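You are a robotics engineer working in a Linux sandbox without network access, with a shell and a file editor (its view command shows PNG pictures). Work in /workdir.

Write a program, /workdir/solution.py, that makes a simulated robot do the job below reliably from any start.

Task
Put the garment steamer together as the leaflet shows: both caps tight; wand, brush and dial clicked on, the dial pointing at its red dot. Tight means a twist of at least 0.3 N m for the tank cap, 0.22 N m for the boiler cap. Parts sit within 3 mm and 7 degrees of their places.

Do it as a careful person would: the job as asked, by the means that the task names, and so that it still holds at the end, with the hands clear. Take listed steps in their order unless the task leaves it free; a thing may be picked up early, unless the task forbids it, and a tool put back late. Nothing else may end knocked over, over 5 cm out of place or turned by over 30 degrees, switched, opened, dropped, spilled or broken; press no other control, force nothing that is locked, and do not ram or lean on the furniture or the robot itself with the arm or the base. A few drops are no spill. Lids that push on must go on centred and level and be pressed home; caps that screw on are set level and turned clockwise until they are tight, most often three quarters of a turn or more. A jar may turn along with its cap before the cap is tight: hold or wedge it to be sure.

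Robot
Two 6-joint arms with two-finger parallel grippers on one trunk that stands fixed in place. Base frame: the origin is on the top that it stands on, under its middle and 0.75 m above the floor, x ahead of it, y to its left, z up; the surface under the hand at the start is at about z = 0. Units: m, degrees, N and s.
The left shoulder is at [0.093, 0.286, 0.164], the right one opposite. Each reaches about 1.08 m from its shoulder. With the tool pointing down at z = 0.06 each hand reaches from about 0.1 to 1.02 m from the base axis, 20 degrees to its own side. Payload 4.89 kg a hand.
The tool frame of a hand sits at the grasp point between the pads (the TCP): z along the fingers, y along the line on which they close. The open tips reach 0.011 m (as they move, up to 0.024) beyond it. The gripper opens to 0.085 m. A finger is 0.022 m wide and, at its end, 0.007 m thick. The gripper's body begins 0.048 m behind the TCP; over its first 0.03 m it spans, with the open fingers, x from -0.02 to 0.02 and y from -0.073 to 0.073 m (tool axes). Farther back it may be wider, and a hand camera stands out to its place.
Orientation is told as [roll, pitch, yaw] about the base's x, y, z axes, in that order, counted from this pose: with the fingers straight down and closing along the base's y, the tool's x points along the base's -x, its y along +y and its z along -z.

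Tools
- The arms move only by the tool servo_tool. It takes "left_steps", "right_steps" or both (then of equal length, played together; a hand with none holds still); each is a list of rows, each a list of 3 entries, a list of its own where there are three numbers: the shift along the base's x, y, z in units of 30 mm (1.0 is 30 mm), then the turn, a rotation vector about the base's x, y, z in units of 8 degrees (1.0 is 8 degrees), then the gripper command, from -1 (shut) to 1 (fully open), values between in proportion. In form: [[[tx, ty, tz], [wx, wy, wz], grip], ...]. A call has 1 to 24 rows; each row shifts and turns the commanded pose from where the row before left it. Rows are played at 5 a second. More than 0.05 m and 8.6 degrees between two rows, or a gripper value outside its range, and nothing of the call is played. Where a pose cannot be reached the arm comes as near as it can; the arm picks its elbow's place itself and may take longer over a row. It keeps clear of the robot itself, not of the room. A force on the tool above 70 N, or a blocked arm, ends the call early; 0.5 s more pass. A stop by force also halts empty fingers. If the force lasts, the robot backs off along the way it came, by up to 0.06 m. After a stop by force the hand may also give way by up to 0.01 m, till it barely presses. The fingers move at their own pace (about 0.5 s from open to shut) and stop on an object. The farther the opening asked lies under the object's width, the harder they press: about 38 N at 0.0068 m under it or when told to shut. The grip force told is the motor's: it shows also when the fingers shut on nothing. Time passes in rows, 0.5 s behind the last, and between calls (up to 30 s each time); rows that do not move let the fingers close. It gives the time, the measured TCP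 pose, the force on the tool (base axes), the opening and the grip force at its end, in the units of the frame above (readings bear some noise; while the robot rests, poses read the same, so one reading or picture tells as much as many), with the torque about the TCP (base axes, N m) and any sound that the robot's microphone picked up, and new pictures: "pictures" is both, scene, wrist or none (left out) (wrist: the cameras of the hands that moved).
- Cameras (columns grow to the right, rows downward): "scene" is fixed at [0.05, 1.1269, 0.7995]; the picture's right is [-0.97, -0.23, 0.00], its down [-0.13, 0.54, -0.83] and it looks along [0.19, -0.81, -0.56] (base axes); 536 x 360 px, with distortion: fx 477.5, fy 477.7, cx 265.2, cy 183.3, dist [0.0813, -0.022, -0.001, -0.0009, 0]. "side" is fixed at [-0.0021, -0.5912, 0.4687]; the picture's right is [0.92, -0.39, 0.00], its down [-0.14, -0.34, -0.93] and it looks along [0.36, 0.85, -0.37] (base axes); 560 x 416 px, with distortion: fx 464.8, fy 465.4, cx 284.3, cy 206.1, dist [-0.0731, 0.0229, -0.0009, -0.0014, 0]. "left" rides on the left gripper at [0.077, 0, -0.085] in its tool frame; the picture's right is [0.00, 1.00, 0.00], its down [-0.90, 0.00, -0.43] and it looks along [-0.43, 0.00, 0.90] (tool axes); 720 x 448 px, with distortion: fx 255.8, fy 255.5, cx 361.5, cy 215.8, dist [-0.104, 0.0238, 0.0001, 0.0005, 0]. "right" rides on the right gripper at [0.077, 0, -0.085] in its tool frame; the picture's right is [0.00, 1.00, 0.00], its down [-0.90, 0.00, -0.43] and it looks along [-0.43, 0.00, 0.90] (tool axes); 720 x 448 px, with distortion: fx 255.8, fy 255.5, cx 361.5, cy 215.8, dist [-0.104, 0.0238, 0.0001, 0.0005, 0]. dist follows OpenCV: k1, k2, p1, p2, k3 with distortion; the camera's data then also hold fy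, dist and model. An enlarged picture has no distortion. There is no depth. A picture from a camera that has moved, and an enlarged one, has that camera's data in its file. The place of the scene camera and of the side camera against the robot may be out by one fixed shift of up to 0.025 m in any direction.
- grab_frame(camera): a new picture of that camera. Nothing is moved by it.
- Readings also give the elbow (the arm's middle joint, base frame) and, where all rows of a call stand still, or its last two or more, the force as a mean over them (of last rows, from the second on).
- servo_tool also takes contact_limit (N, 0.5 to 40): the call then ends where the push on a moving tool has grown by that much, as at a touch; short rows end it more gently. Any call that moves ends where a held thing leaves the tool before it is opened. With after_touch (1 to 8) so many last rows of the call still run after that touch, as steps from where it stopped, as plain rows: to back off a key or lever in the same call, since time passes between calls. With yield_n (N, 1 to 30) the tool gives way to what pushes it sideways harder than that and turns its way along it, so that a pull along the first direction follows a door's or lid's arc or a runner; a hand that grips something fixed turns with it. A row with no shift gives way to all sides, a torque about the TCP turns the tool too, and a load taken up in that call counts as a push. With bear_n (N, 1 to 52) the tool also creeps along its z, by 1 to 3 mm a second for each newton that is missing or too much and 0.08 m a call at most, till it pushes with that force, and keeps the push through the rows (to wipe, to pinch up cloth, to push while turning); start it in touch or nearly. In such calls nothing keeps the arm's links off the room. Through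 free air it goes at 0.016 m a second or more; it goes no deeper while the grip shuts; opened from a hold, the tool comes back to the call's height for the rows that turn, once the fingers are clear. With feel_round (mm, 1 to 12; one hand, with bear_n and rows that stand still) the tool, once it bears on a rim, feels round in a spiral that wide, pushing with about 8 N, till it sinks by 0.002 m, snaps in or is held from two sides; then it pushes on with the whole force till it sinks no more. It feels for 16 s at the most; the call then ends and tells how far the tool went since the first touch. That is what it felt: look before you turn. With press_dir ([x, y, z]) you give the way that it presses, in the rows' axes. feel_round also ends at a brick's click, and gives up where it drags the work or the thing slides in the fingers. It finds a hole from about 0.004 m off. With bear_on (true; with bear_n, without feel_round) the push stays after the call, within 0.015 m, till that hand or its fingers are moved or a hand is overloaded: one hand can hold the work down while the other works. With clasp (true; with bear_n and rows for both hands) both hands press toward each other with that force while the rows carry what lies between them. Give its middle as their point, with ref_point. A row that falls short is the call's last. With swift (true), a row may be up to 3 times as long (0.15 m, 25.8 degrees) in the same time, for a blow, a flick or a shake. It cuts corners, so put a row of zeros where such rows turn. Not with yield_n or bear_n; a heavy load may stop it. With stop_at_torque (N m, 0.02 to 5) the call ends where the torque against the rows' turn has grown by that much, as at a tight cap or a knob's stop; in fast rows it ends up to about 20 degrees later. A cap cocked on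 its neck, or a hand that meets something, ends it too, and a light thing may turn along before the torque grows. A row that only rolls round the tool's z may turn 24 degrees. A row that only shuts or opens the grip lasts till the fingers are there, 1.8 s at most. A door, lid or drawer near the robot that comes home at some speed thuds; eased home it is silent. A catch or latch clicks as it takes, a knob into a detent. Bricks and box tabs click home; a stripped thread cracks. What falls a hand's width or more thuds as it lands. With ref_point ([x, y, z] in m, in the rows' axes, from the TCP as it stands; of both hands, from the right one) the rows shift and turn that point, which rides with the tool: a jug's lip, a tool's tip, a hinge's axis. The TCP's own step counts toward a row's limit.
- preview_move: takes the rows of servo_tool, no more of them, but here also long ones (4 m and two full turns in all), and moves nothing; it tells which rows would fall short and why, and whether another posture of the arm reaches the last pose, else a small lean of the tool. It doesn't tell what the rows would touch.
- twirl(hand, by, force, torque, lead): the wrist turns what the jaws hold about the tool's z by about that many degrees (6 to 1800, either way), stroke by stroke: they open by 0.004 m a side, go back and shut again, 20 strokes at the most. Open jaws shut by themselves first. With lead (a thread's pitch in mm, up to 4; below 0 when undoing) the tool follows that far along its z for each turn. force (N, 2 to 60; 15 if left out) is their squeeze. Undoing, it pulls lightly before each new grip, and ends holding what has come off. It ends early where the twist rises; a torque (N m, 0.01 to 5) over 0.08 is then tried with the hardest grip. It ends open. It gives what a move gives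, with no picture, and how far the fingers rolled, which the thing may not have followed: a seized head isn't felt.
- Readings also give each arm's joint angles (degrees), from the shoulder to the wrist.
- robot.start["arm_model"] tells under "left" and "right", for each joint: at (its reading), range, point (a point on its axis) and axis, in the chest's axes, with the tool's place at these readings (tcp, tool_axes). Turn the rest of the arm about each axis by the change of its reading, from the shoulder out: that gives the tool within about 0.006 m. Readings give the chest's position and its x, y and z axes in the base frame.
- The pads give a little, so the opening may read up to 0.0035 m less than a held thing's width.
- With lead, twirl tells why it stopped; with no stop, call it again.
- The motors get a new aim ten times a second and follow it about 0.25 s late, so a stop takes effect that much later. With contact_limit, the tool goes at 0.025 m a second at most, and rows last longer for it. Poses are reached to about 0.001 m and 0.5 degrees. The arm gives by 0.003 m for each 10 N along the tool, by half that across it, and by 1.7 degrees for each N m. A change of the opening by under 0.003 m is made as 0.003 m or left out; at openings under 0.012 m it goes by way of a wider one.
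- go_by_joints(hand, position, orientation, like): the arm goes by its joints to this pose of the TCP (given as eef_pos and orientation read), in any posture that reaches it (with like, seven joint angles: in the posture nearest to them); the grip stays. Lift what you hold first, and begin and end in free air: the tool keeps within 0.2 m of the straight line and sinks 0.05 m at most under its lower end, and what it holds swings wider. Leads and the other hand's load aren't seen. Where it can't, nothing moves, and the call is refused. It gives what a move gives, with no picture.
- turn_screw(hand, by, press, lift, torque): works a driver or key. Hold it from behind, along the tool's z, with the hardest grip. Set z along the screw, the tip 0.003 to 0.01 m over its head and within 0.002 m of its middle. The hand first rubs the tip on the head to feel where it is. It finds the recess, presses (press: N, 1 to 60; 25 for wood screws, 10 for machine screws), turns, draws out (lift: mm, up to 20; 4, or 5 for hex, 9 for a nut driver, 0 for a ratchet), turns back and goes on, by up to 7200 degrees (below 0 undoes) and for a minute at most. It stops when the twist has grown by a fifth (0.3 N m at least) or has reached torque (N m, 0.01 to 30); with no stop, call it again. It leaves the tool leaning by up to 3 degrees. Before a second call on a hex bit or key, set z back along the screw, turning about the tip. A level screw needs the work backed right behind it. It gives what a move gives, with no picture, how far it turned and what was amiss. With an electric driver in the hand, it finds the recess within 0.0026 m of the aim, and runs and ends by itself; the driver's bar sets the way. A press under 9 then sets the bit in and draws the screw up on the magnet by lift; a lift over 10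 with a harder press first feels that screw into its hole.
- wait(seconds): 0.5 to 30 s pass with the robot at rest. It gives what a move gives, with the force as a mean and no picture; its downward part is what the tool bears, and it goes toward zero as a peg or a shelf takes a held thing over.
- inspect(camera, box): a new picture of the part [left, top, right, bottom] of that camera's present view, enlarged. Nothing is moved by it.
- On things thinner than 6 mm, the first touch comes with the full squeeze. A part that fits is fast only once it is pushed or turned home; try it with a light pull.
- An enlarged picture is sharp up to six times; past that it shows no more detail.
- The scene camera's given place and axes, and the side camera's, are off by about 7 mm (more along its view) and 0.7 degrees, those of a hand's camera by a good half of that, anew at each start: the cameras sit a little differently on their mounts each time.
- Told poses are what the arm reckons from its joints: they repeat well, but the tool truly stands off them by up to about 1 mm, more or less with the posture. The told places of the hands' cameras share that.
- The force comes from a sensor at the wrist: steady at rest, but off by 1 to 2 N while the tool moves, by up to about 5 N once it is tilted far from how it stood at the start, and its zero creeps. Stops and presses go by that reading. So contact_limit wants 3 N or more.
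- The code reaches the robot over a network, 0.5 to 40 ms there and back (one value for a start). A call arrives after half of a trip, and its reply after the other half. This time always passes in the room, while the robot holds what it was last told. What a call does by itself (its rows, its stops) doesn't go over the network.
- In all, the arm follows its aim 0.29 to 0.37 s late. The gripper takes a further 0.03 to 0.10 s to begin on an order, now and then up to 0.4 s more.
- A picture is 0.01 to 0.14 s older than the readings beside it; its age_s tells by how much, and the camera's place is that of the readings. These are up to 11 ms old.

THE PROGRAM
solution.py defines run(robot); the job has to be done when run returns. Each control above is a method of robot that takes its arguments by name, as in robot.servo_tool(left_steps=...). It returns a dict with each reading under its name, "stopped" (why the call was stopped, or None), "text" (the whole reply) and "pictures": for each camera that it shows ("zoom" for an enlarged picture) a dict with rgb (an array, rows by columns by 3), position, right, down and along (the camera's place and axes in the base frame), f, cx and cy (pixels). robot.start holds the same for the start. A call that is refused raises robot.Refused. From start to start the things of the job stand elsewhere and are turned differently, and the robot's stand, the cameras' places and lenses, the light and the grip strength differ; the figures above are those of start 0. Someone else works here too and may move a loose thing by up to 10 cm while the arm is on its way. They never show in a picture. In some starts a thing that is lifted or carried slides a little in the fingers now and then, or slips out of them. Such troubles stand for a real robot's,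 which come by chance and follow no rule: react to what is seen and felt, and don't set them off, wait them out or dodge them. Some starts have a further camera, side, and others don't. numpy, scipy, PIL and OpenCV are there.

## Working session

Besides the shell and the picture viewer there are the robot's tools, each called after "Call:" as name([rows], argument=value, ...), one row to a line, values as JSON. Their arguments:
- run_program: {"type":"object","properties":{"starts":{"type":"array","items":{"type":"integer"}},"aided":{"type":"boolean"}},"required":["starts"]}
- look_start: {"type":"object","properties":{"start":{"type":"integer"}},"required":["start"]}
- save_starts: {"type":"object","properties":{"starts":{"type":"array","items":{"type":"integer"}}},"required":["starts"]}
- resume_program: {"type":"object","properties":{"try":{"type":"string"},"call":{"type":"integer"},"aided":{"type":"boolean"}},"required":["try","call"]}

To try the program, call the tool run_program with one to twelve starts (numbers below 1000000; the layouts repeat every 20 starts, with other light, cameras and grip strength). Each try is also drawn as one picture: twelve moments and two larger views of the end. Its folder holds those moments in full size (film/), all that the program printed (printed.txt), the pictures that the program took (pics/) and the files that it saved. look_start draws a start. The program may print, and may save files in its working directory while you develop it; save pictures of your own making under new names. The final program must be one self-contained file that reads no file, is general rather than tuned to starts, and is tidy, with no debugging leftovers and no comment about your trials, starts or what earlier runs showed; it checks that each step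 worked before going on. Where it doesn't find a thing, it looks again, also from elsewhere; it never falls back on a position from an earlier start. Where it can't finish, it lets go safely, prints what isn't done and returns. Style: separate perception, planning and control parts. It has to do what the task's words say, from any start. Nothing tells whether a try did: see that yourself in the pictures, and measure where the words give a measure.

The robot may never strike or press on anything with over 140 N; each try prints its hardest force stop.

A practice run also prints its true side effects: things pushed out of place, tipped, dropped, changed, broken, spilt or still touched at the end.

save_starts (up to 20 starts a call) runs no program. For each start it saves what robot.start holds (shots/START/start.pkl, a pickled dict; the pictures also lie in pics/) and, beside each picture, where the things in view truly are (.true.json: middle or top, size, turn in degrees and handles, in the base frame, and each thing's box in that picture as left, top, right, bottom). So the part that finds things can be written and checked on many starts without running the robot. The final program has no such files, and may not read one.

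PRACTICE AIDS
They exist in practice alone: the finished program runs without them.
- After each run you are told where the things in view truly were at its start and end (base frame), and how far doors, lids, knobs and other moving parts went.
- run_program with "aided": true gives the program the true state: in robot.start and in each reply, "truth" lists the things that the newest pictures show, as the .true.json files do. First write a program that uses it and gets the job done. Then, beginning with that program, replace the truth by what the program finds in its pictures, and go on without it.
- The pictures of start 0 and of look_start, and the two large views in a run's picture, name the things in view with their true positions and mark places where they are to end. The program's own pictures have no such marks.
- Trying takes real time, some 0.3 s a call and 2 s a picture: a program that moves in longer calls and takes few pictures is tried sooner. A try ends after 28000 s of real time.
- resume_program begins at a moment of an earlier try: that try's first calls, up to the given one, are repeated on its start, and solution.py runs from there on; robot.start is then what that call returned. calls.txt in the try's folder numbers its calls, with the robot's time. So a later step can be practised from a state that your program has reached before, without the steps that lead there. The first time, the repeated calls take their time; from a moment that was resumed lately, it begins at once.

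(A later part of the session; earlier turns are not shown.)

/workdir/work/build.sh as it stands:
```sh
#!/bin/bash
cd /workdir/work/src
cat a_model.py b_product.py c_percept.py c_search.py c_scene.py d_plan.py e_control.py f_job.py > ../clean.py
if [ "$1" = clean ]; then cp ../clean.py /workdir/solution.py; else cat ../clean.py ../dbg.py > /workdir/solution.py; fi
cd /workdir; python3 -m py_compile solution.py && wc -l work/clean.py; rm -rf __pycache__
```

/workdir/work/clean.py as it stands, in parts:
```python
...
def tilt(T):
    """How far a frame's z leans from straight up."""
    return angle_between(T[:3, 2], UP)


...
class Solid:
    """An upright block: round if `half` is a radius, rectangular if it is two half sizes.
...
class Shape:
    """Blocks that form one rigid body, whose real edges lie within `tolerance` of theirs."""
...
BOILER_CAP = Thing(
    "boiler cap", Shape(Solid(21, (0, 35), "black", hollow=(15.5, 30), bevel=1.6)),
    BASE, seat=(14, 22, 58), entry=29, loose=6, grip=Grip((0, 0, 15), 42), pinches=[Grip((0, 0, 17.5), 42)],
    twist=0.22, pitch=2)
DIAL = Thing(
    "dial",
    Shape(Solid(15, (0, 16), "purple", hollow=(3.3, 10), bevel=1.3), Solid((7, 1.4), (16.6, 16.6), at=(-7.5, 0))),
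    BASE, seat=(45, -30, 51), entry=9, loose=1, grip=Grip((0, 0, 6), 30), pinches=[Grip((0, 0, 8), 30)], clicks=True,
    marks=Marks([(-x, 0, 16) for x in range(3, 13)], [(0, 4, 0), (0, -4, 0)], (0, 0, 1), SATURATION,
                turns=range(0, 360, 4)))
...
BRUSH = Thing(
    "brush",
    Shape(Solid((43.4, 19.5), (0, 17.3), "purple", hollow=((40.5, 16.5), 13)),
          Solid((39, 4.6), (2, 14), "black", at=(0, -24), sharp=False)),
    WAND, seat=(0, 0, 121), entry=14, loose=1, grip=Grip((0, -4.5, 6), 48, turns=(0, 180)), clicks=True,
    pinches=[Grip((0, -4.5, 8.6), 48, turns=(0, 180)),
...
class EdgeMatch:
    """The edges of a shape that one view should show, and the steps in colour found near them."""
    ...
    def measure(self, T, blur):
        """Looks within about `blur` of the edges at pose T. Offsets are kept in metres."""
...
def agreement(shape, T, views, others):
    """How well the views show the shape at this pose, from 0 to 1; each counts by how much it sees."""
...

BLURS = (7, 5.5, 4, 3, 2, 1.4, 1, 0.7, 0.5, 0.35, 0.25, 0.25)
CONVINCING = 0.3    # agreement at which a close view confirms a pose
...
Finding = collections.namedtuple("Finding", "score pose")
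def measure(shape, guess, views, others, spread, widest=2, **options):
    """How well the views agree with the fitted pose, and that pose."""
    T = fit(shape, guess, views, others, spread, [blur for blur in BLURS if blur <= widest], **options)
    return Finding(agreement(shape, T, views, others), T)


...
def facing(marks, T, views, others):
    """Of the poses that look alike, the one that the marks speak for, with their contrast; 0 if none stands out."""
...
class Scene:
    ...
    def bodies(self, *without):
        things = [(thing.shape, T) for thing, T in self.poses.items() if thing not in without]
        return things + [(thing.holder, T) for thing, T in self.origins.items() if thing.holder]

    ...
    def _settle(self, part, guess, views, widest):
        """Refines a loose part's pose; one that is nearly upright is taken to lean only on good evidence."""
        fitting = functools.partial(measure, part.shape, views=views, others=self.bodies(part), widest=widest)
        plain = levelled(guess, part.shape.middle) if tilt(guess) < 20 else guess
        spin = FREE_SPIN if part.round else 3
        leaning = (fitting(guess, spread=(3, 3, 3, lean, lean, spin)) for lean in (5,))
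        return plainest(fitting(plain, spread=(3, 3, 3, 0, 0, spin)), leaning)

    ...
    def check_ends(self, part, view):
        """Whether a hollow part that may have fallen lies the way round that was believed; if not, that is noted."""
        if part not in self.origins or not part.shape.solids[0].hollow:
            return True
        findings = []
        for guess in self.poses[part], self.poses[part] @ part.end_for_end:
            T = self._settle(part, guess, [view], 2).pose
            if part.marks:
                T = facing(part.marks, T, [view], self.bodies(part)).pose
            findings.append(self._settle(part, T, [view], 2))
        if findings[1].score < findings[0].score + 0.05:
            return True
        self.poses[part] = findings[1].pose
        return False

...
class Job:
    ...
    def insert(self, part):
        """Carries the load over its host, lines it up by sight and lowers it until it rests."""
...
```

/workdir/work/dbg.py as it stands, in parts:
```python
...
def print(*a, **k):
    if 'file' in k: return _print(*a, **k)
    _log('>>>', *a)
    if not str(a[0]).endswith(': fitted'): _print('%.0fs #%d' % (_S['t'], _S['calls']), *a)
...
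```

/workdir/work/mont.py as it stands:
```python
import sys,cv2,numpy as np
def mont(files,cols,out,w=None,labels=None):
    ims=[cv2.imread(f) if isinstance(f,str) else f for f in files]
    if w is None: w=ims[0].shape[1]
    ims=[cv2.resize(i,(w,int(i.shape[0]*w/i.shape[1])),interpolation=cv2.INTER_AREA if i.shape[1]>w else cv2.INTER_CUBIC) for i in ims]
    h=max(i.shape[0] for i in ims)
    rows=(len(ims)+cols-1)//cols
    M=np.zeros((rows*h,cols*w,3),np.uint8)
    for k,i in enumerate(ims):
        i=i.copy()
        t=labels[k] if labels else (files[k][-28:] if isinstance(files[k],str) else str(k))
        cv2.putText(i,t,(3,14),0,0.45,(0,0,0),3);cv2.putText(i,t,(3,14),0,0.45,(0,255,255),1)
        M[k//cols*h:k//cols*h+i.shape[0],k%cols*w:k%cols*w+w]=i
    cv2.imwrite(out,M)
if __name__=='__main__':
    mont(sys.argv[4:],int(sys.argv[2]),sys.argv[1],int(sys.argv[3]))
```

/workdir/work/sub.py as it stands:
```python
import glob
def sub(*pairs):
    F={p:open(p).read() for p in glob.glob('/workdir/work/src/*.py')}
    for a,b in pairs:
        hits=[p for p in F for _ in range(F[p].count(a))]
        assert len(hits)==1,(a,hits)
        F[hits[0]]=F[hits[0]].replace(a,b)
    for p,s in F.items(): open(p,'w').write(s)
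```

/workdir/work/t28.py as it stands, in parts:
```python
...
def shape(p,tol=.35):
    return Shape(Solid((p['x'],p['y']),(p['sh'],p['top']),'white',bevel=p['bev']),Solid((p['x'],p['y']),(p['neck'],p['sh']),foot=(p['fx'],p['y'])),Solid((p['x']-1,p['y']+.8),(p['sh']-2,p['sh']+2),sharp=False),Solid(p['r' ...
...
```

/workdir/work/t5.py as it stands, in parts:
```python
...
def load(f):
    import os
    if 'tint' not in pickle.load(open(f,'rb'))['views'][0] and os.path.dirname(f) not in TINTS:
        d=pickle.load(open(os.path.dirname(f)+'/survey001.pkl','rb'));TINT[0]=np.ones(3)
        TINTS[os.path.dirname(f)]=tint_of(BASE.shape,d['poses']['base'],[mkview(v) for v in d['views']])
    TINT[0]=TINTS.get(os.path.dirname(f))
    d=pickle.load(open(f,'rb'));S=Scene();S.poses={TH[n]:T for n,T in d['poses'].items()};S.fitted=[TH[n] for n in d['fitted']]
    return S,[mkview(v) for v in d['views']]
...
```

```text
truly, at the start (base frame, m): steamer base middle [0.306, 0.1, 0.036], turned -57.0 degrees; limescale trap middle [0.245, 0.328, 0.032], turned -90.0 degrees; seal ring middle [0.217, -0.1, 0.008], turned -90.0 degrees; water tank middle [0.415, 0.3, 0.045], turned -90.0 degrees; filter cartridge middle [0.33, 0.326, 0.039], turned -90.0 degrees; boiler cap middle [0.289, -0.1, 0.022], turned -90.0 degrees; steam dial middle [0.211, 0.282, 0.012], turned -140.0 degrees; tank cap middle [0.285, 0.28, 0.02], turned -90.0 degrees; steam wand middle [0.425, -0.1, 0.072], turned -90.0 degrees; fabric brush middle [0.357, -0.1, 0.013], turned -90.0 degrees; front flap middle [0.575, 0.523, 0.379], turned to 0.0 degrees (shut 0.0, open 90.0); front flap middle [0.57, 0.533, 0.295], turned to 0.0 degrees (shut 0.0, open 90.0); steamer leaflet middle [0.69, 0.108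, 0.3], turned -90.0 degrees; front flap middle [0.569, 0.506, 0.462], turned to 0.0 degrees (shut 0.0, open 90.0); dust flap middle [0.73, -0.003, 0.132], turned to 0.0 degrees (shut 0.0, open 60.0); front flap middle [0.572, 0.537, 0.211], turned to 0.0 degrees (shut 0.0, open 90.0)
truly, at the end (base frame, m): steamer base middle [0.306, 0.1, 0.036], turned -60.0 degrees; limescale trap middle [0.332, 0.098, 0.06], turned -110.0 degrees; seal ring middle [0.332, 0.099, 0.054], turned -104.0 degrees; water tank middle [0.275, 0.151, 0.091], turned -58.0 degrees; filter cartridge middle [0.275, 0.151, 0.112], turned -99.0 degrees; boiler cap middle [0.332, 0.099, 0.075], turned 112.0 degrees; steam dial middle [0.303, 0.046, 0.059], turned -60.0 degrees; tank cap middle [0.275, 0.151, 0.137], turned -133.0 degrees; steam wand middle [0.362, 0.047, 0.118], turned -59.0 degrees; fabric brush middle [0.359, 0.045, 0.18], turned -59.0 degrees; front flap middle [0.579, 0.165, 0.127], turned to 0.0 degrees (shut 0.0, open 90.0); wand tray middle [0.325, -0.1, 0.011], turned -90.0 degrees; steamer leaflet middle [0.69, 0.108, 0.3], turned -90.0 degrees; front flap middle [0.573, 0.166, 0.043], turned to 0.0 degrees (shut 0.0, open 90.0); tank tray middle [0.325, 0.3, 0.012], turned -90.0 degrees; dust flap middle [0.73, -0.003, 0.132], turned to 0.0 degrees (shut 0.0, open 60.0)
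truly, parts that move: front flap turns from 0 (shut) to 90 (open) degrees: 0 at the start, 0 to 0 on the way, 0 at the end; front flap turns from 0 (shut) to 90 (open) degrees: 0 at the start, 0 to 0 on the way, 0 at the end; front flap turns from 0 (shut) to 90 (open) degrees: 0 at the start, 0 to 0 on the way, 0 at the end; dust flap turns from 0 (shut) to 60 (open) degrees: 0 at the start, 0 to 0 on the way, 0 at the end; front flap turns from 0 (shut) to 90 (open) degrees: 0 at the start, 0 to 0 on the way, 0 at the end; front flap turns from 0 (shut) to 90 (open) degrees: 0 at the start, 0 to 0 on the way, 0 at the end; front flap turns from 0 (shut) to 90 (open) degrees: 0 at the start, 0 to 0 on the way, 0 at the end; front flap turns from 0 (shut) to 90 (open) degrees: 0 at the start, 0 to 0 on the way, 0 at the end
113s #65 seal ring: stopped in row 4 (right hand): the held thing left the tool; the commanded pose is now the measured one
146s #91 seal ring: it has slid too far in the fingers
331s #169 DROPPED dial (285.5 152.0 117.0 yaw -73.1 tilt 0.1)
331s #169 dial: it is not properly in the fingers
493s #269 DROPPED filter (344.0 193.9 92.9 yaw -6.6 tilt 0.1)
493s #269 filter: it is not properly in the fingers
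739s #391 The steamer is put together.

start 127: the program ran to its end; ended at 737 s after 400 calls; force stops 0; side effects: none; picture: runs/063_start127/film.png
truly, at the start (base frame, m): steamer base middle [0.223, 0.058, 0.036], turned -177.0 degrees; limescale trap middle [0.245, 0.278, 0.032], turned -90.0 degrees; seal ring middle [0.223, -0.127, 0.008], turned -91.0 degrees; water tank middle [0.415, 0.25, 0.045], turned -90.0 degrees; filter cartridge middle [0.33, 0.276, 0.039], turned -90.0 degrees; boiler cap middle [0.295, -0.127, 0.022], turned -91.0 degrees; steam dial middle [0.211, 0.232, 0.012], turned -140.0 degrees; tank cap middle [0.285, 0.23, 0.02], turned -90.0 degrees; steam wand middle [0.431, -0.129, 0.072], turned -91.0 degrees; fabric brush middle [0.363, -0.128, 0.013], turned -91.0 degrees; front flap middle [0.57, 0.483, 0.295], turned to 0.0 degrees (shut 0.0, open 90.0); front flap middle [0.572, 0.487, 0.211], turned to 0.0 degrees (shut 0.0, open 90.0); front flap middle [0.575, 0.473, 0.379], turned to 0.0 degrees (shut 0.0, open 90.0); front flap middle [0.578, 0.49, 0.127], turned to 0.0 degrees (shut 0.0, open 90.0); front flap middle [0.569, 0.456, 0.462], turned to 0.0 degrees (shut 0.0, open 90.0); mailer box middle [0.718, 0.483, 0.294], turned -90.0 degrees
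truly, at the end (base frame, m): steamer base middle [0.222, 0.058, 0.036], turned 178.0 degrees; limescale trap middle [0.208, 0.036, 0.06], turned -102.0 degrees; seal ring middle [0.207, 0.037, 0.054], turned -82.0 degrees; water tank middle [0.281, 0.056, 0.091], turned 179.0 degrees; filter cartridge middle [0.282, 0.057, 0.112], turned -127.0 degrees; boiler cap middle [0.207, 0.037, 0.075], turned -41.0 degrees; steam dial middle [0.178, 0.09, 0.059], turned 178.0 degrees; tank cap middle [0.281, 0.056, 0.137], turned -143.0 degrees; steam wand middle [0.147, 0.039, 0.118], turned 177.0 degrees; fabric brush middle [0.147, 0.043, 0.18], turned 177.0 degrees; wand tray middle [0.331, -0.128, 0.011], turned -91.0 degrees; tank tray middle [0.325, 0.25, 0.012], turned -90.0 degrees
truly, parts that move: front flap turns from 0 (shut) to 90 (open) degrees: 0 at the start, 0 to 0 on the way, 0 at the end; front flap turns from 0 (shut) to 90 (open) degrees: 0 at the start, 0 to 0 on the way, 0 at the end; front flap turns from 0 (shut) to 90 (open) degrees: 0 at the start, 0 to 0 on the way, 0 at the end; front flap turns from 0 (shut) to 90 (open) degrees: 0 at the start, 0 to 0 on the way, 0 at the end; front flap turns from 0 (shut) to 90 (open) degrees: 0 at the start, 0 to 0 on the way, 0 at the end; front flap turns from 0 (shut) to 90 (open) degrees: 0 at the start, 0 to 0 on the way, 0 at the end; front flap turns from 0 (shut) to 90 (open) degrees: 0 at the start, 0 to 0 on the way, 0 at the end; front flap turns from 0 (shut) to 90 (open) degrees: 0 at the start, 0 to 0 on the way, 0 at the end
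243s #117 DROPPED dial (239.3 79.7 115.3 yaw -171.8 tilt 0.2)
243s #117 dial: it is not properly in the fingers
493s #279 DROPPED filter (294.7 5.3 152.7 yaw -7.6 tilt 0.1)
493s #279 filter: it is not properly in the fingers
737s #400 The steamer is put together.

start 128: the program ran to its end; ended at 646 s after 317 calls; force stops 0; side effects: none; picture: runs/063_start128/film.png
truly, at the start (base frame, m): steamer base middle [0.316, 0.089, 0.036], turned 47.0 degrees; limescale trap middle [0.245, 0.328, 0.032], turned -90.0 degrees; seal ring middle [0.22, -0.104, 0.008], turned -68.0 degrees; water tank middle [0.415, 0.3, 0.045], turned -90.0 degrees; filter cartridge middle [0.33, 0.326, 0.039], turned -90.0 degrees; boiler cap middle [0.293, -0.09, 0.022], turned -90.0 degrees; steam dial middle [0.211, 0.282, 0.012], turned -140.0 degrees; tank cap middle [0.285, 0.28, 0.02], turned -90.0 degrees; steam wand middle [0.429, -0.092, 0.072], turned -90.0 degrees; fabric brush middle [0.36, -0.091, 0.013], turned -90.0 degrees; front flap middle [0.57, 0.533, 0.295], turned to 0.0 degrees (shut 0.0, open 90.0); front flap middle [0.572, 0.537, 0.211], turned to 0.0 degrees (shut 0.0, open 90.0); front flap middle [0.575, 0.523, 0.379], turned to 0.0 degrees (shut 0.0, open 90.0); steamer leaflet middle [0.69, 0.108, 0.3], turned -90.0 degrees; front flap middle [0.569, 0.506, 0.462], turned to 0.0 degrees (shut 0.0, open 90.0); front flap middle [0.578, 0.54, 0.127], turned to 0.0 degrees (shut 0.0, open 90.0)
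truly, at the end (base frame, m): steamer base middle [0.315, 0.089, 0.036], turned 46.0 degrees; limescale trap middle [0.309, 0.115, 0.06], turned -115.0 degrees; seal ring middle [0.309, 0.113, 0.054], turned -48.0 degrees; water tank middle [0.274, 0.046, 0.091], turned 47.0 degrees; filter cartridge middle [0.275, 0.046, 0.112], turned -103.0 degrees; boiler cap middle [0.309, 0.114, 0.075], turned 146.0 degrees; steam dial middle [0.368, 0.101, 0.059], turned 46.0 degrees; tank cap middle [0.274, 0.046, 0.137], turned -49.0 degrees; steam wand middle [0.351, 0.158, 0.118], turned 47.0 degrees; fabric brush middle [0.535, 0.168, 0.009], turned 97.0 degrees; front flap middle [0.579, 0.165, 0.127], turned to 0.0 degrees (shut 0.0, open 90.0); front flap middle [0.573, 0.166, 0.043], turned to 0.0 degrees (shut 0.0, open 90.0); steamer leaflet middle [0.69, 0.108, 0.3], turned -90.0 degrees; mailer box lid middle [0.728, 0.164, 0.166], turned to -0.0 degrees (shut 0.0, open 112.0); tank tray middle [0.325, 0.3, 0.012], turned -90.0 degrees; mailer box lid middle [0.721, 0.167, 0.082], turned to -0.0 degrees (shut 0.0, open 112.0)
truly, parts that move: front flap turns from 0 (shut) to 90 (open) degrees: 0 at the start, 0 to 0 on the way, 0 at the end; front flap turns from 0 (shut) to 90 (open) degrees: 0 at the start, 0 to 0 on the way, 0 at the end; front flap turns from 0 (shut) to 90 (open) degrees: 0 at the start, 0 to 0 on the way, 0 at the end; front flap turns from 0 (shut) to 90 (open) degrees: 0 at the start, 0 to 0 on the way, 0 at the end; front flap turns from 0 (shut) to 90 (open) degrees: 0 at the start, 0 to 0 on the way, 0 at the end; front flap turns from 0 (shut) to 90 (open) degrees: 0 at the start, 0 to 0 on the way, 0 at the end; front flap turns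 from 0 (shut) to 90 (open) degrees: 0 at the start, 0 to 0 on the way, 0 at the end; dust flap turns from 0 (shut) to 60 (open) degrees: 0 at the start, 0 to 0 on the way, 0 at the end
84s #41 DROPPED limescale trap (237.9 138.3 87.9 yaw -9.8 tilt 0.4)
84s #41 limescale trap: it is not properly in the fingers
568s #286 DROPPED brush (398.7 200.5 202.8 yaw 39.5 tilt 0.3)
568s #286 brush: it is not properly in the fingers
617s #303 brush: it cannot be reached
623s #306 brush: it cannot be reached
629s #309 brush: it cannot be reached
635s #312 brush: it cannot be reached
641s #315 brush: it cannot be reached
645s #316 Stopped: gave up on the brush
646s #317 Not done: brush

start 129: the program ran to its end; ended at 741 s after 382 calls; force stops 0; side effects: none; picture: runs/063_start129/film.png
truly, at the start (base frame, m): steamer base middle [0.309, 0.113, 0.036], turned 19.0 degrees; limescale trap middle [0.245, 0.328, 0.032], turned -90.0 degrees; seal ring middle [0.224, -0.091, 0.008], turned -91.0 degrees; water tank middle [0.415, 0.3, 0.045], turned -90.0 degrees; filter cartridge middle [0.33, 0.326, 0.039], turned -90.0 degrees; boiler cap middle [0.301, -0.109, 0.022], turned 5.0 degrees; steam dial middle [0.211, 0.282, 0.012], turned -140.0 degrees; tank cap middle [0.285, 0.28, 0.02], turned -90.0 degrees; steam wand middle [0.432, -0.095, 0.072], turned -91.0 degrees; fabric brush middle [0.364, -0.094, 0.013], turned -91.0 degrees; front flap middle [0.57, 0.533, 0.295], turned to 0.0 degrees (shut 0.0, open 90.0); front flap middle [0.572, 0.537, 0.211], turned to 0.0 degrees (shut 0.0, open 90.0); front flap middle [0.575, 0.523, 0.379], turned to 0.0 degrees (shut 0.0, open 90.0); front flap middle [0.569, 0.506, 0.462], turned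 to 0.0 degrees (shut 0.0, open 90.0); front flap middle [0.578, 0.54, 0.127], turned to 0.0 degrees (shut 0.0, open 90.0); steamer leaflet middle [0.69, 0.108, 0.3], turned -90.0 degrees
truly, at the end (base frame, m): steamer base middle [0.309, 0.114, 0.036], turned 15.0 degrees; limescale trap middle [0.316, 0.139, 0.06], turned -117.0 degrees; seal ring middle [0.316, 0.138, 0.054], turned -86.0 degrees; water tank middle [0.251, 0.098, 0.091], turned 16.0 degrees; filter cartridge middle [0.25, 0.097, 0.112], turned -96.0 degrees; boiler cap middle [0.317, 0.139, 0.075], turned -179.0 degrees; steam dial middle [0.36, 0.097, 0.059], turned 15.0 degrees; tank cap middle [0.251, 0.098, 0.137], turned 73.0 degrees; steam wand middle [0.374, 0.154, 0.118], turned 16.0 degrees; fabric brush middle [0.376, 0.15, 0.18], turned 15.0 degrees; front flap middle [0.579, 0.165, 0.127], turned to 0.0 degrees (shut 0.0, open 90.0); front flap middle [0.573, 0.166, 0.043], turned to 0.0 degrees (shut 0.0, open 90.0); steamer leaflet middle [0.69, 0.108, 0.3], turned -90.0 degrees; tank tray middle [0.325, 0.3, 0.012], turned -90.0 degrees; wand tray middle [0.332, -0.093, 0.011], turned -91.0 degrees; mailer box lid middle [0.728, 0.164, 0.166], turned to -0.0 degrees (shut 0.0, open 112.0)
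truly, parts that move: front flap turns from 0 (shut) to 90 (open) degrees: 0 at the start, 0 to 0 on the way, 0 at the end; front flap turns from 0 (shut) to 90 (open) degrees: 0 at the start, 0 to 0 on the way, 0 at the end; front flap turns from 0 (shut) to 90 (open) degrees: 0 at the start, 0 to 0 on the way, 0 at the end; front flap turns from 0 (shut) to 90 (open) degrees: 0 at the start, 0 to 0 on the way, 0 at the end; front flap turns from 0 (shut) to 90 (open) degrees: 0 at the start, 0 to 0 on the way, 0 at the end; front flap turns from 0 (shut) to 90 (open) degrees: 0 at the start, 0 to 0 on the way, 0 at the end; front flap turns from 0 (shut) to 90 (open) degrees: 0 at the start, 0 to 0 on the way, 0 at the end; front flap turns from 0 (shut) to 90 (open) degrees: 0 at the start, 0 to 0 on the way, 0 at the end
81s #41 DROPPED limescale trap (244.1 228.3 87.2 yaw -4.4 tilt 0.2)
81s #41 limescale trap: it is not properly in the fingers
423s #225 DROPPED tank cap (270.2 241.3 158.2 yaw 21.4 tilt 0.4)
423s #225 tank cap: it is not properly in the fingers
741s #382 The steamer is put together.

start 130: the program ran to its end; ended at 211 s after 73 calls; force stops 0; side effects: none; picture: runs/063_start130/film.png
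truly, at the start (base frame, m): steamer base middle [0.317, 0.093, 0.036], turned -100.0 degrees; limescale trap middle [0.245, 0.328, 0.032], turned -90.0 degrees; seal ring middle [0.217, -0.1, 0.008], turned -90.0 degrees; water tank middle [0.415, 0.3, 0.045], turned -90.0 degrees; filter cartridge middle [0.33, 0.326, 0.039], turned -90.0 degrees; boiler cap middle [0.289, -0.1, 0.022], turned -90.0 degrees; steam dial middle [0.211, 0.282, 0.012], turned -140.0 degrees; tank cap middle [0.285, 0.28, 0.02], turned -90.0 degrees; steam wand middle [0.425, -0.1, 0.072], turned -90.0 degrees; fabric brush middle [0.357, -0.1, 0.013], turned -90.0 degrees; front flap middle [0.575, 0.523, 0.379], turned to 0.0 degrees (shut 0.0, open 90.0); front flap middle [0.57, 0.533, 0.295], turned to 0.0 degrees (shut 0.0, open 90.0); front flap middle [0.569, 0.506, 0.462], turned to 0.0 degrees (shut 0.0, open 90.0); front flap middle [0.572, 0.537, 0.211], turned to 0.0 degrees (shut 0.0, open 90.0); steamer leaflet middle [0.69, 0.108, 0.3], turned -90.0 degrees; front flap middle [0.569, 0.498, 0.546], turned to 0.0 degrees (shut 0.0, open 90.0)
truly, at the end (base frame, m): steamer base middle [0.317, 0.093, 0.036], turned -100.0 degrees; limescale trap middle [0.252, 0.136, 0.012], turned -160.0 degrees; seal ring middle [0.217, -0.1, 0.008], turned -90.0 degrees; water tank middle [0.415, 0.3, 0.045], turned -90.0 degrees; filter cartridge middle [0.33, 0.326, 0.039], turned -90.0 degrees; boiler cap middle [0.289, -0.1, 0.022], turned -90.0 degrees; steam dial middle [0.211, 0.282, 0.012], turned -140.0 degrees; tank cap middle [0.285, 0.28, 0.02], turned -90.0 degrees; steam wand middle [0.425, -0.1, 0.072], turned -90.0 degrees; fabric brush middle [0.357, -0.1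, 0.013], turned -90.0 degrees; tank tray middle [0.325, 0.3, 0.012], turned -90.0 degrees; front flap middle [0.579, 0.165, 0.127], turned to 0.0 degrees (shut 0.0, open 90.0); wand tray middle [0.325, -0.1, 0.011], turned -90.0 degrees; front flap middle [0.573, 0.166, 0.043], turned to 0.0 degrees (shut 0.0, open 90.0); steamer leaflet middle [0.69, 0.108, 0.3], turned -90.0 degrees; mailer box lid middle [0.728, 0.164, 0.166], turned to -0.0 degrees (shut 0.0, open 112.0)
truly, parts that move: front flap turns from 0 (shut) to 90 (open) degrees: 0 at the start, 0 to 0 on the way, 0 at the end; front flap turns from 0 (shut) to 90 (open) degrees: 0 at the start, 0 to 0 on the way, 0 at the end; front flap turns from 0 (shut) to 90 (open) degrees: 0 at the start, 0 to 0 on the way, 0 at the end; front flap turns from 0 (shut) to 90 (open) degrees: 0 at the start, 0 to 0 on the way, 0 at the end; front flap turns from 0 (shut) to 90 (open) degrees: 0 at the start, 0 to 0 on the way, 0 at the end; front flap turns from 0 (shut) to 90 (open) degrees: 0 at the start, 0 to 0 on the way, 0 at the end; front flap turns from 0 (shut) to 90 (open) degrees: 0 at the start, 0 to 0 on the way, 0 at the end; front flap turns from 0 (shut) to 90 (open) degrees: 0 at the start, 0 to 0 on the way, 0 at the end
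78s #41 DROPPED limescale trap (254.1 157.1 77.1 yaw -11.1 tilt 0.1)
78s #41 limescale trap: it is not properly in the fingers
130s #59 limescale trap: it cannot be reached
147s #62 limescale trap: it cannot be reached
165s #65 limescale trap: it cannot be reached
182s #68 limescale trap: it cannot be reached
198s #71 limescale trap: it cannot be reached
210s #72 Stopped: gave up on the limescale trap
211s #73 Not done: limescale trap, seal ring, boiler cap, dial, water tank, filter, tank cap, wand, brush

start 132: the program ran to its end; ended at 731 s after 371 calls; force stops 0; side effects: none; picture: runs/063_start132/film.png
truly, at the start (base frame, m): steamer base middle [0.271, 0.086, 0.036], turned -101.0 degrees; limescale trap middle [0.245, 0.328, 0.032], turned -90.0 degrees; seal ring middle [0.224, -0.112, 0.008], turned -47.0 degrees; water tank middle [0.415, 0.3, 0.045], turned -90.0 degrees; filter cartridge middle [0.33, 0.326, 0.039], turned -90.0 degrees; boiler cap middle [0.289, -0.1, 0.022], turned -90.0 degrees; steam dial middle [0.211, 0.282, 0.012], turned -140.0 degrees; tank cap middle [0.285, 0.28, 0.02], turned -90.0 degrees; steam wand middle [0.425, -0.1, 0.072], turned -90.0 degrees; fabric brush middle [0.357, -0.1, 0.013], turned -90.0 degrees; front flap middle [0.575, 0.523, 0.379], turned to 0.0 degrees (shut 0.0, open 90.0); front flap middle [0.57, 0.533, 0.295], turned to 0.0 degrees (shut 0.0, open 90.0); front flap middle [0.569, 0.506, 0.462], turned to 0.0 degrees (shut 0.0, open 90.0); front flap middle [0.572, 0.537, 0.211], turned to 0.0 degrees (shut 0.0, open 90.0); front flap middle [0.569, 0.498, 0.546], turned to 0.0 degrees (shut 0.0, open 90.0); steamer leaflet middle [0.687, 0.106, 0.3], turned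 -91.0 degrees
truly, at the end (base frame, m): steamer base middle [0.265, 0.085, 0.036], turned -110.0 degrees; limescale trap middle [0.279, 0.063, 0.06], turned -105.0 degrees; seal ring middle [0.281, 0.064, 0.054], turned -47.0 degrees; water tank middle [0.285, 0.141, 0.091], turned -110.0 degrees; filter cartridge middle [0.284, 0.141, 0.112], turned -101.0 degrees; boiler cap middle [0.28, 0.064, 0.075], turned -111.0 degrees; steam dial middle [0.221, 0.053, 0.059], turned -111.0 degrees; tank cap middle [0.285, 0.141, 0.137], turned -10.0 degrees; steam wand middle [0.259, 0.008, 0.118], turned -111.0 degrees; fabric brush middle [0.255, 0.009, 0.18], turned -111.0 degrees; wand tray middle [0.325, -0.1, 0.011], turned -90.0 degrees; front flap middle [0.578, 0.165, 0.127], turned to 0.0 degrees (shut 0.0, open 90.0); tank tray middle [0.325, 0.3, 0.012], turned -90.0 degrees; front flap middle [0.571, 0.166, 0.043], turned to 0.0 degrees (shut 0.0, open 90.0); bagged grey top middle [0.279, -0.341, 0.033], turned -91.0 degrees; bagged black top middle [0.307, -0.334, 0.014], turned -92.0 degrees
truly, parts that move: front flap turns from 0 (shut) to 90 (open) degrees: 0 at the start, 0 to 0 on the way, 0 at the end; front flap turns from 0 (shut) to 90 (open) degrees: 0 at the start, 0 to 0 on the way, 0 at the end; front flap turns from 0 (shut) to 90 (open) degrees: 0 at the start, 0 to 0 on the way, 0 at the end; front flap turns from 0 (shut) to 90 (open) degrees: 0 at the start, 0 to 0 on the way, 0 at the end; front flap turns from 0 (shut) to 90 (open) degrees: 0 at the start, 0 to 0 on the way, 0 at the end; mailer box lid turns from 0 (shut) to 112 (open) degrees: -0 at the start, -0 to -0 on the way, -0 at the end; front flap turns from 0 (shut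) to 90 (open) degrees: 0 at the start, 0 to 0 on the way, 0 at the end; front flap turns from 0 (shut) to 90 (open) degrees: 0 at the start, 0 to 0 on the way, 0 at the end
150s #92 DROPPED boiler cap (231.8 14.2 94.7 yaw -178.2 tilt 0.2)
150s #92 boiler cap: it is not properly in the fingers
428s #226 DROPPED tank cap (257.6 196.5 158.9 yaw 96.0 tilt 0.2)
428s #226 tank cap: it is not properly in the fingers
731s #371 The steamer is put together.
```

```bash
cd /workdir/runs; for s in 121 123 124; do echo == $s; grep -v '    \. ' 063_start$s/log.txt | sed -n '/wand: fitted/,$p' | grep -v " host " | head -14 | cut -c1-150; done
```

```text
== 121
 691.5 #348 >>> wand: fitted
 695.3 #351 confirm brush True (365.6 -88.9 4.2 yaw -91.6 tilt 0.0) [0.88] o88  
 695.3 #351 face brush (365.6 -88.9 4.2 yaw -91.6 tilt 0.0) c89 contrast 0.83 back 0.00
 698.8 #355 confirm brush True (365.6 -88.9 5.1 yaw -91.7 tilt 0.0) [0.8, 0.78] o90  
 712.4 #361 >>> brush: it is not properly in the fingers
 729.6 #376 survey 91 missing: []
 729.6 #376   found brush (201.8 193.6 -1.7 yaw 138.1 tilt 0.0) 0.56
 762.9 #379 confirm brush True (202.7 193.9 -1.5 yaw 138.3 tilt 0.0) [0.82] o92  
 762.9 #379 face brush (202.7 193.9 -1.5 yaw 138.3 tilt 0.0) c93 contrast 0.72 back 0.11
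 767.0 #383 confirm brush True (202.8 193.6 0.3 yaw 138.2 tilt 0.0) [0.78, 0.74] o94  
 780.6 #394 load brush 0.8 moved [0.9, 0.6, -0.5] rot [0.0, -0.0, 0.0] depth 12.4 (299.5 110.0 203.7 yaw 69.8 tilt 0.2) o95 
 784.1 #397 load brush 0.83 moved [0.0, 0.1, 0.0] rot [0.0, 0.0, -0.1] depth 12.4 (328.9 178.8 196.1 yaw 70.0 tilt 0.2) o97 
 812.9 #405 load brush 0.81 moved [0.1, 0.0, -0.0] rot [0.0, 0.0, 0.1] depth 12.4 (327.8 178.2 193.0 yaw 70.5 tilt 0.3) o99 
 837.3 #413 load brush 0.79 moved [-0.1, 0.0, 0.0] rot [0.0, 0.0, -0.0] depth 12.4 (328.6 178.0 193.0 yaw 69.9 tilt 0.2) o101 
== 123
 656.4 #325 >>> wand: fitted
 662.9 #328 confirm brush True (368.0 -83.5 3.6 yaw -94.1 tilt 0.0) [0.89] o83  
 662.9 #328 face brush (368.0 -83.5 3.6 yaw -94.1 tilt 0.0) c84 contrast 0.77 back 0.01
 666.1 #332 confirm brush True (368.0 -82.8 5.1 yaw -94.0 tilt 0.0) [0.82, 0.81] o85  
 676.8 #339 >>> DROPPED brush (358.3 1.5 203.1 yaw -56.5 tilt 0.3)
 676.8 #339 >>> brush: it is not properly in the fingers
 691.9 #353 survey 86 missing: []
 691.9 #353   found brush (353.8 5.0 16.8 yaw 22.8 tilt 180.0) 0.62
 691.9 #353 hold brush (353.8 5.0 16.8 yaw 22.8 tilt 180.0) lean 18 rest 180 depth 17 1s
 725.3 #356 confirm brush True (354.6 4.0 -1.4 yaw -157.0 tilt 0.0) [0.92] o87  
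 725.3 #356 face brush (354.6 4.0 -1.4 yaw -157.0 tilt 0.0) c88 contrast 0.59 back 0.20
 729.0 #360 confirm brush True (354.4 4.9 -0.4 yaw -157.1 tilt 0.0) [0.67, 0.69] o89  
 746.0 #371 load brush 0.87 moved [0.4, -0.2, -1.7] rot [-0.0, 0.0, 0.1] depth 12.7 (188.9 134.8 205.0 yaw 19.1 tilt 0.3) o90 
 749.6 #374 load brush 0.9 moved [-0.2, -0.0, 0.0] rot [0.0, 0.0, 0.1] depth 12.7 (263.0 155.1 195.3 yaw 19.6 tilt 0.1) o92 
== 124
 529.5 #272 >>> wand: fitted
 536.1 #275 confirm brush True (367.8 -82.2 3.7 yaw -89.2 tilt 0.0) [0.91] o77  
 536.1 #275 face brush (367.8 -82.2 3.7 yaw -89.2 tilt 0.0) c78 contrast 0.79 back 0.00
 539.8 #279 confirm brush True (367.8 -81.8 4.9 yaw -89.3 tilt 0.0) [0.7, 0.85] o79  
 549.2 #286 >>> DROPPED brush (360.7 -46.3 202.6 yaw -84.2 tilt 0.1)
 549.2 #286 >>> brush: it is not properly in the fingers
 564.7 #300 survey 80 missing: []
 564.7 #300   found brush (373.2 -130.0 8.4 yaw -82.9 tilt 0.0) 0.68
 599.6 #303 confirm brush True (373.4 -130.3 8.5 yaw -83.7 tilt 0.0) [0.8] o81  
 599.6 #303 face brush (373.4 -130.3 8.5 yaw -83.7 tilt 0.0) c82 contrast 0.72 back 0.05
 603.2 #307 confirm brush True (373.6 -130.4 9.2 yaw -83.1 tilt 0.0) [0.83, 0.83] o83  
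 612.4 #314 load brush 0.73 moved [1.1, -0.2, -1.8] rot [-0.0, 0.0, -0.3] depth 13.1 (387.8 -20.6 204.7 yaw -65.7 tilt 0.4) o84 
 616.0 #317 load brush 0.85 moved [-0.1, -0.4, 1.2] rot [0.0, -1.2, 0.6] depth 12.2 (353.1 46.5 192.8 yaw -66.4 tilt 1.2) o86 
 639.1 #325 load brush 0.85 moved [0.2, -0.1, 0.0] rot [0.0, 0.0, -0.1] depth 12.2 (352.3 45.1 192.0 yaw -65.6 tilt 0.1) o88 
```

```bash
cd /workdir/runs; python3 ../work/mont.py /tmp/m.png 3 480 063_start121/o088* 063_start121/o092* 063_start121/o094* 063_start123/o083* 063_start123/o087* 063_start123/o089* 063_start124/o079* 063_start124/o081* 063_start124/o083*; grep -A12 "o97 " 063_start121/log.txt | cut -c1-210
```

```text
 784.1 #397 load brush 0.83 moved [0.0, 0.1, 0.0] rot [0.0, 0.0, -0.1] depth 12.4 (328.9 178.8 196.1 yaw 70.0 tilt 0.2) o97 
 784.1 #398 host wand True (328.7 178.9 50.7 yaw 69.9 tilt 0.0) [0.69, 0.7] o98 
 791.9 #399     . servo 3 {'contact_limit': 10} [331.9, 175.8, 215.2] [0.1, 0.4, -110.1] F [-0.3, 0.4, 0.5] Tz 0.01 gap 48.1 36.0 
 793.3 #400     . servo 7 {'contact_limit': 10} [331.8, 176.0, 212.5] [0.1, 0.3, -110.1] F [-0.3, 0.5, 2.1] Tz -0.02 gap 48.1 36.3 stopped in row 4 (right hand): the force on the tool changed by as much as was 
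 810.6 #401     . servo 2 {'bear_n': 12, 'feel_round': 4, 'press_dir': [0, 0, -1]} [332.3, 174.8, 212.4] [0.2, 0.5, -110.6] F [0.8, 2.7, 8.2] Tz -0.09 gap 48.1 36.6 the right tool went since the first touch: [0
 812.0 #402     . servo 4 {'contact_limit': 8} [331.2, 174.3, 218.3] [-0.3, 0.2, -110.1] F [-0.3, 0.0, 0.3] Tz -0.02 gap 48.1 36.4 
 812.9 #404     . servo 1  [330.8, 175.3, 219.4] [0.0, -0.2, -109.5] F [-0.1, 0.0, 0.2] Tz -0.02 gap 48.1 36.4 
 812.9 #405 load brush 0.81 moved [0.1, 0.0, -0.0] rot [0.0, 0.0, 0.1] depth 12.4 (327.8 178.2 193.0 yaw 70.5 tilt 0.3) o99 
 812.9 #406 host wand True (329.0 178.7 50.6 yaw 69.6 tilt 0.0) [0.74, 0.77] o100 
 816.5 #407     . servo 3 {'contact_limit': 10} [331.1, 175.4, 212.6] [0.1, -0.1, -110.1] F [0.7, 0.5, 3.0] Tz 0.01 gap 48.1 36.4 
 817.7 #408     . servo 7 {'contact_limit': 10} [331.0, 175.4, 212.6] [0.1, -0.1, -110.1] F [0.0, 0.0, 2.1] Tz 0.0 gap 48.1 36.5 stopped in row 4 (right hand): the force on the tool changed by as much as was as
 835.0 #409     . servo 2 {'bear_n': 12, 'feel_round': 4, 'press_dir': [0, 0, -1]} [331.1, 174.1, 211.8] [0.1, -0.1, -110.2] F [1.9, 2.4, 8.8] Tz -0.04 gap 48.1 36.4 the right tool went since the first touch: [
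 836.4 #410     . servo 4 {'contact_limit': 8} [331.0, 173.8, 219.5] [-0.1, -0.1, -110.1] F [-0.4, 0.0, -0.1] Tz -0.01 gap 48.1 36.6 
```

View /tmp/m.png

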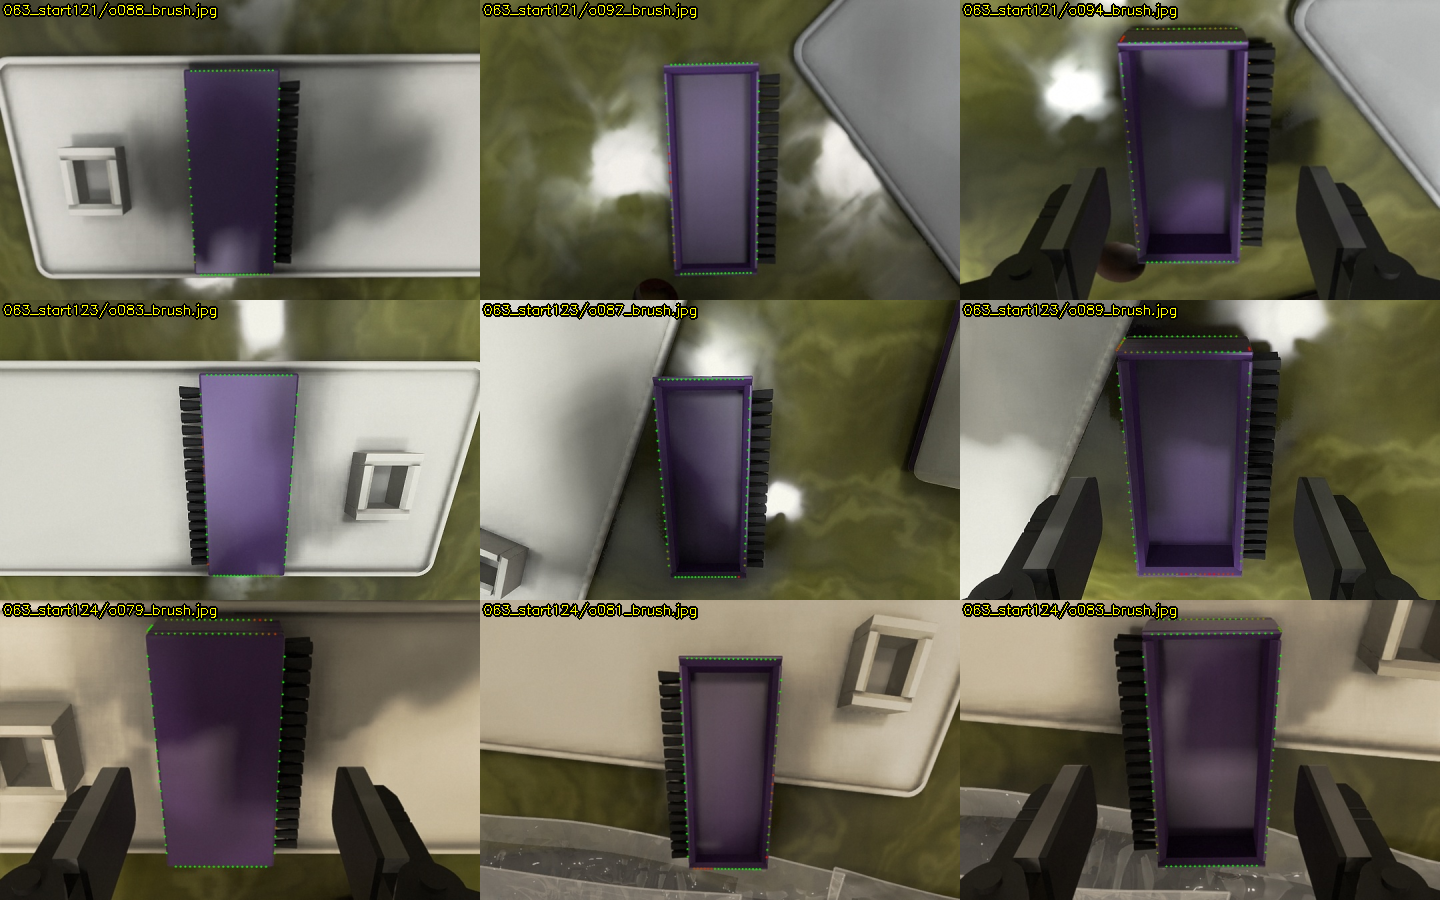

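```bash
cd /workdir/work; ./build.sh; cat > t55.py <<'E'
from t5 import *
import re,glob
def scores(S,part,view):
    out=[]
    for guess in S.poses[part], S.poses[part] @ part.end_for_end:
        T = S._settle(part, guess, [view], 2).pose
        if part.marks: T = facing(part.marks, T, [view], S.bodies(part)).pose
        s,T=S._settle(part, T, [view], 2);out.append((tilt(T),s,len(EdgeMatch(view,part.shape,T,S.bodies(part)).points)))
    return out
def show(o): return ' '.join('t%.0f %.2f n%d'%x for x in o)+' | %.0f %.0f'%tuple((s-.5)*n for _,s,n in o)
if __name__=='__main__':
  for f,part in [('063_start121/c092',BRUSH),('063_start121/c094',BRUSH),('063_start123/c087',BRUSH),('063_start123/c089',BRUSH),('063_start124/c081',BRUSH),('063_start124/c083',BRUSH),('063_start124/c077',BRUSH),('063_start124/c079',BRUSH),('056_start106/c021',BOILER_CAP),('056_start106/c022',BOILER_CAP),('056_start106/c024',BOILER_CAP),('056_start106/c025',BOILER_CAP),('056_start106/c027',BOILER_CAP),('056_start106/c028',BOILER_CAP),('056_start104/c037',DIAL)]:
    S,V=load('../runs/%s.pkl'%f);print(f,show(scores(S,part,V[-1])))
  for h in ((40.5,16.5,13),(40.5,16.5,14.3),(40.5,16.5,12),(40.2,16.2,13),(40.5,16.1,14.3),(40.9,16.9,14.3)):
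    sh=Shape(Solid((43.4,19.5),(0,17.3),"purple",hollow=(h[:2],h[2])),BRUSH.shape.solids[1]);o=[]
    for f in ('063_start121/c094','063_start123/c089','063_start124/c083'):
        S,V=load('../runs/%s.pkl'%f);T=S.poses[BRUSH]@BRUSH.end_for_end;o.append('%.2f'%measure(sh,T,V,[],(3,3,3,1,1,3)).score)
    print(h,o)
E
python3 t55.py
```

```text
1861 work/clean.py
063_start121/c092 t0 0.84 n80 t180 0.80 n232 | 27 69
063_start121/c094 t0 0.77 n105 t180 0.62 n239 | 28 29
063_start123/c087 t0 0.91 n80 t180 0.69 n232 | 33 43
063_start123/c089 t0 0.88 n110 t180 0.69 n244 | 42 47
063_start124/c081 t0 0.80 n80 t180 0.68 n232 | 24 42
063_start124/c083 t0 0.84 n103 t180 0.61 n237 | 35 26
063_start124/c077 t0 0.89 n80 t180 0.44 n232 | 31 -14
063_start124/c079 t0 0.86 n105 t176 0.39 n234 | 38 -25
056_start106/c021 t90 0.70 n173 t90 0.77 n130 | 35 35
056_start106/c022 t90 0.62 n175 t90 0.81 n166 | 22 51
056_start106/c024 t90 0.76 n172 t90 0.79 n130 | 44 38
056_start106/c025 t90 0.64 n161 t90 0.74 n191 | 23 46
056_start106/c027 t0 0.52 n125 t180 0.86 n151 | 2 54
056_start106/c028 t0 0.69 n185 t180 0.80 n191 | 36 58
056_start104/c037 t180 0.74 n77 t0 0.90 n112 | 18 45
(40.5, 16.5, 13) ['0.62', '0.58', '0.66']
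(40.5, 16.5, 14.3) ['0.60', '0.57', '0.62']
(40.5, 16.5, 12) ['0.62', '0.60', '0.64']
(40.2, 16.2, 13) ['0.57', '0.57', '0.67']
(40.5, 16.1, 14.3) ['0.57', '0.55', '0.59']
(40.9, 16.9, 14.3) ['0.59', '0.61', '0.56']
```

```bash
cd /workdir/work; cat > /tmp/ed.py <<'E'
import sys; sys.path.insert(0,'/workdir/work')
from sub import sub
sub(
('''            findings.append(self._settle(part, T, [view], 2))
        if findings[1].score < findings[0].score + 0.05:
            return True
''','''            T = self._settle(part, T, [view], 2).pose
            findings.append(Finding(evidence(part.shape, T, view, self.bodies(part)), T))
        if findings[1].score <= 1.3 * findings[0].score:
            return True
'''),
('''BLURS = (7,''','''def evidence(shape, T, view, others):
    """Like agreement, but a pose that accounts for more of the view's edges gets more credit."""
    return max(agreement(shape, T, [view], others) - 0.35, 0) * len(EdgeMatch(view, shape, T, others).points)


BLURS = (7,'''))
E
python3 /tmp/ed.py; ./build.sh; grep -v '    \. ' ../runs/063_start130/log.txt | sed -n '/DROPPED/,$p' | head -7 | cut -c1-140;  for s in 125 128; do grep -v '    \. ' ../runs/063_start$s/log.txt | grep -B1 -m1 "hold .* None" | cut -c1-140; done
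cd ../runs; python3 ../work/mont.py /tmp/m.png 3 480 $(ls 063_start130/o*.jpg | tail -1) $(ls 063_start125/o*.jpg | tail -1) $(ls 063_start128/o*.jpg | tail -1)
```

```text
1867 work/clean.py
  77.9 #41 >>> DROPPED limescale trap (254.1 157.1 77.1 yaw -11.1 tilt 0.1)
  77.9 #41 >>> limescale trap: it is not properly in the fingers
  96.4 #56 survey 4 missing: []
  96.4 #56   found limescale trap (255.4 162.1 8.2 yaw -97.5 tilt 83.0) 0.48
  96.4 #56 hold limescale trap (255.4 162.1 8.2 yaw -97.5 tilt 83.0) None 9s
 130.1 #59 confirm limescale trap True (254.8 162.2 9.6 yaw -96.7 tilt 83.0) [0.72] o5  
 130.1 #59 hold limescale trap (254.8 162.2 9.6 yaw -96.7 tilt 83.0) None 8s
 376.6 #188   found water tank (562.0 216.7 27.9 yaw -180.0 tilt 90.0) 0.52
 376.6 #188 hold water tank (562.0 216.7 27.9 yaw -180.0 tilt 90.0) None 1s
 582.0 #300   found brush (539.0 168.3 0.9 yaw -83.0 tilt 0.0) 0.63
 582.0 #300 hold brush (539.0 168.3 0.9 yaw -83.0 tilt 0.0) None 1s
```

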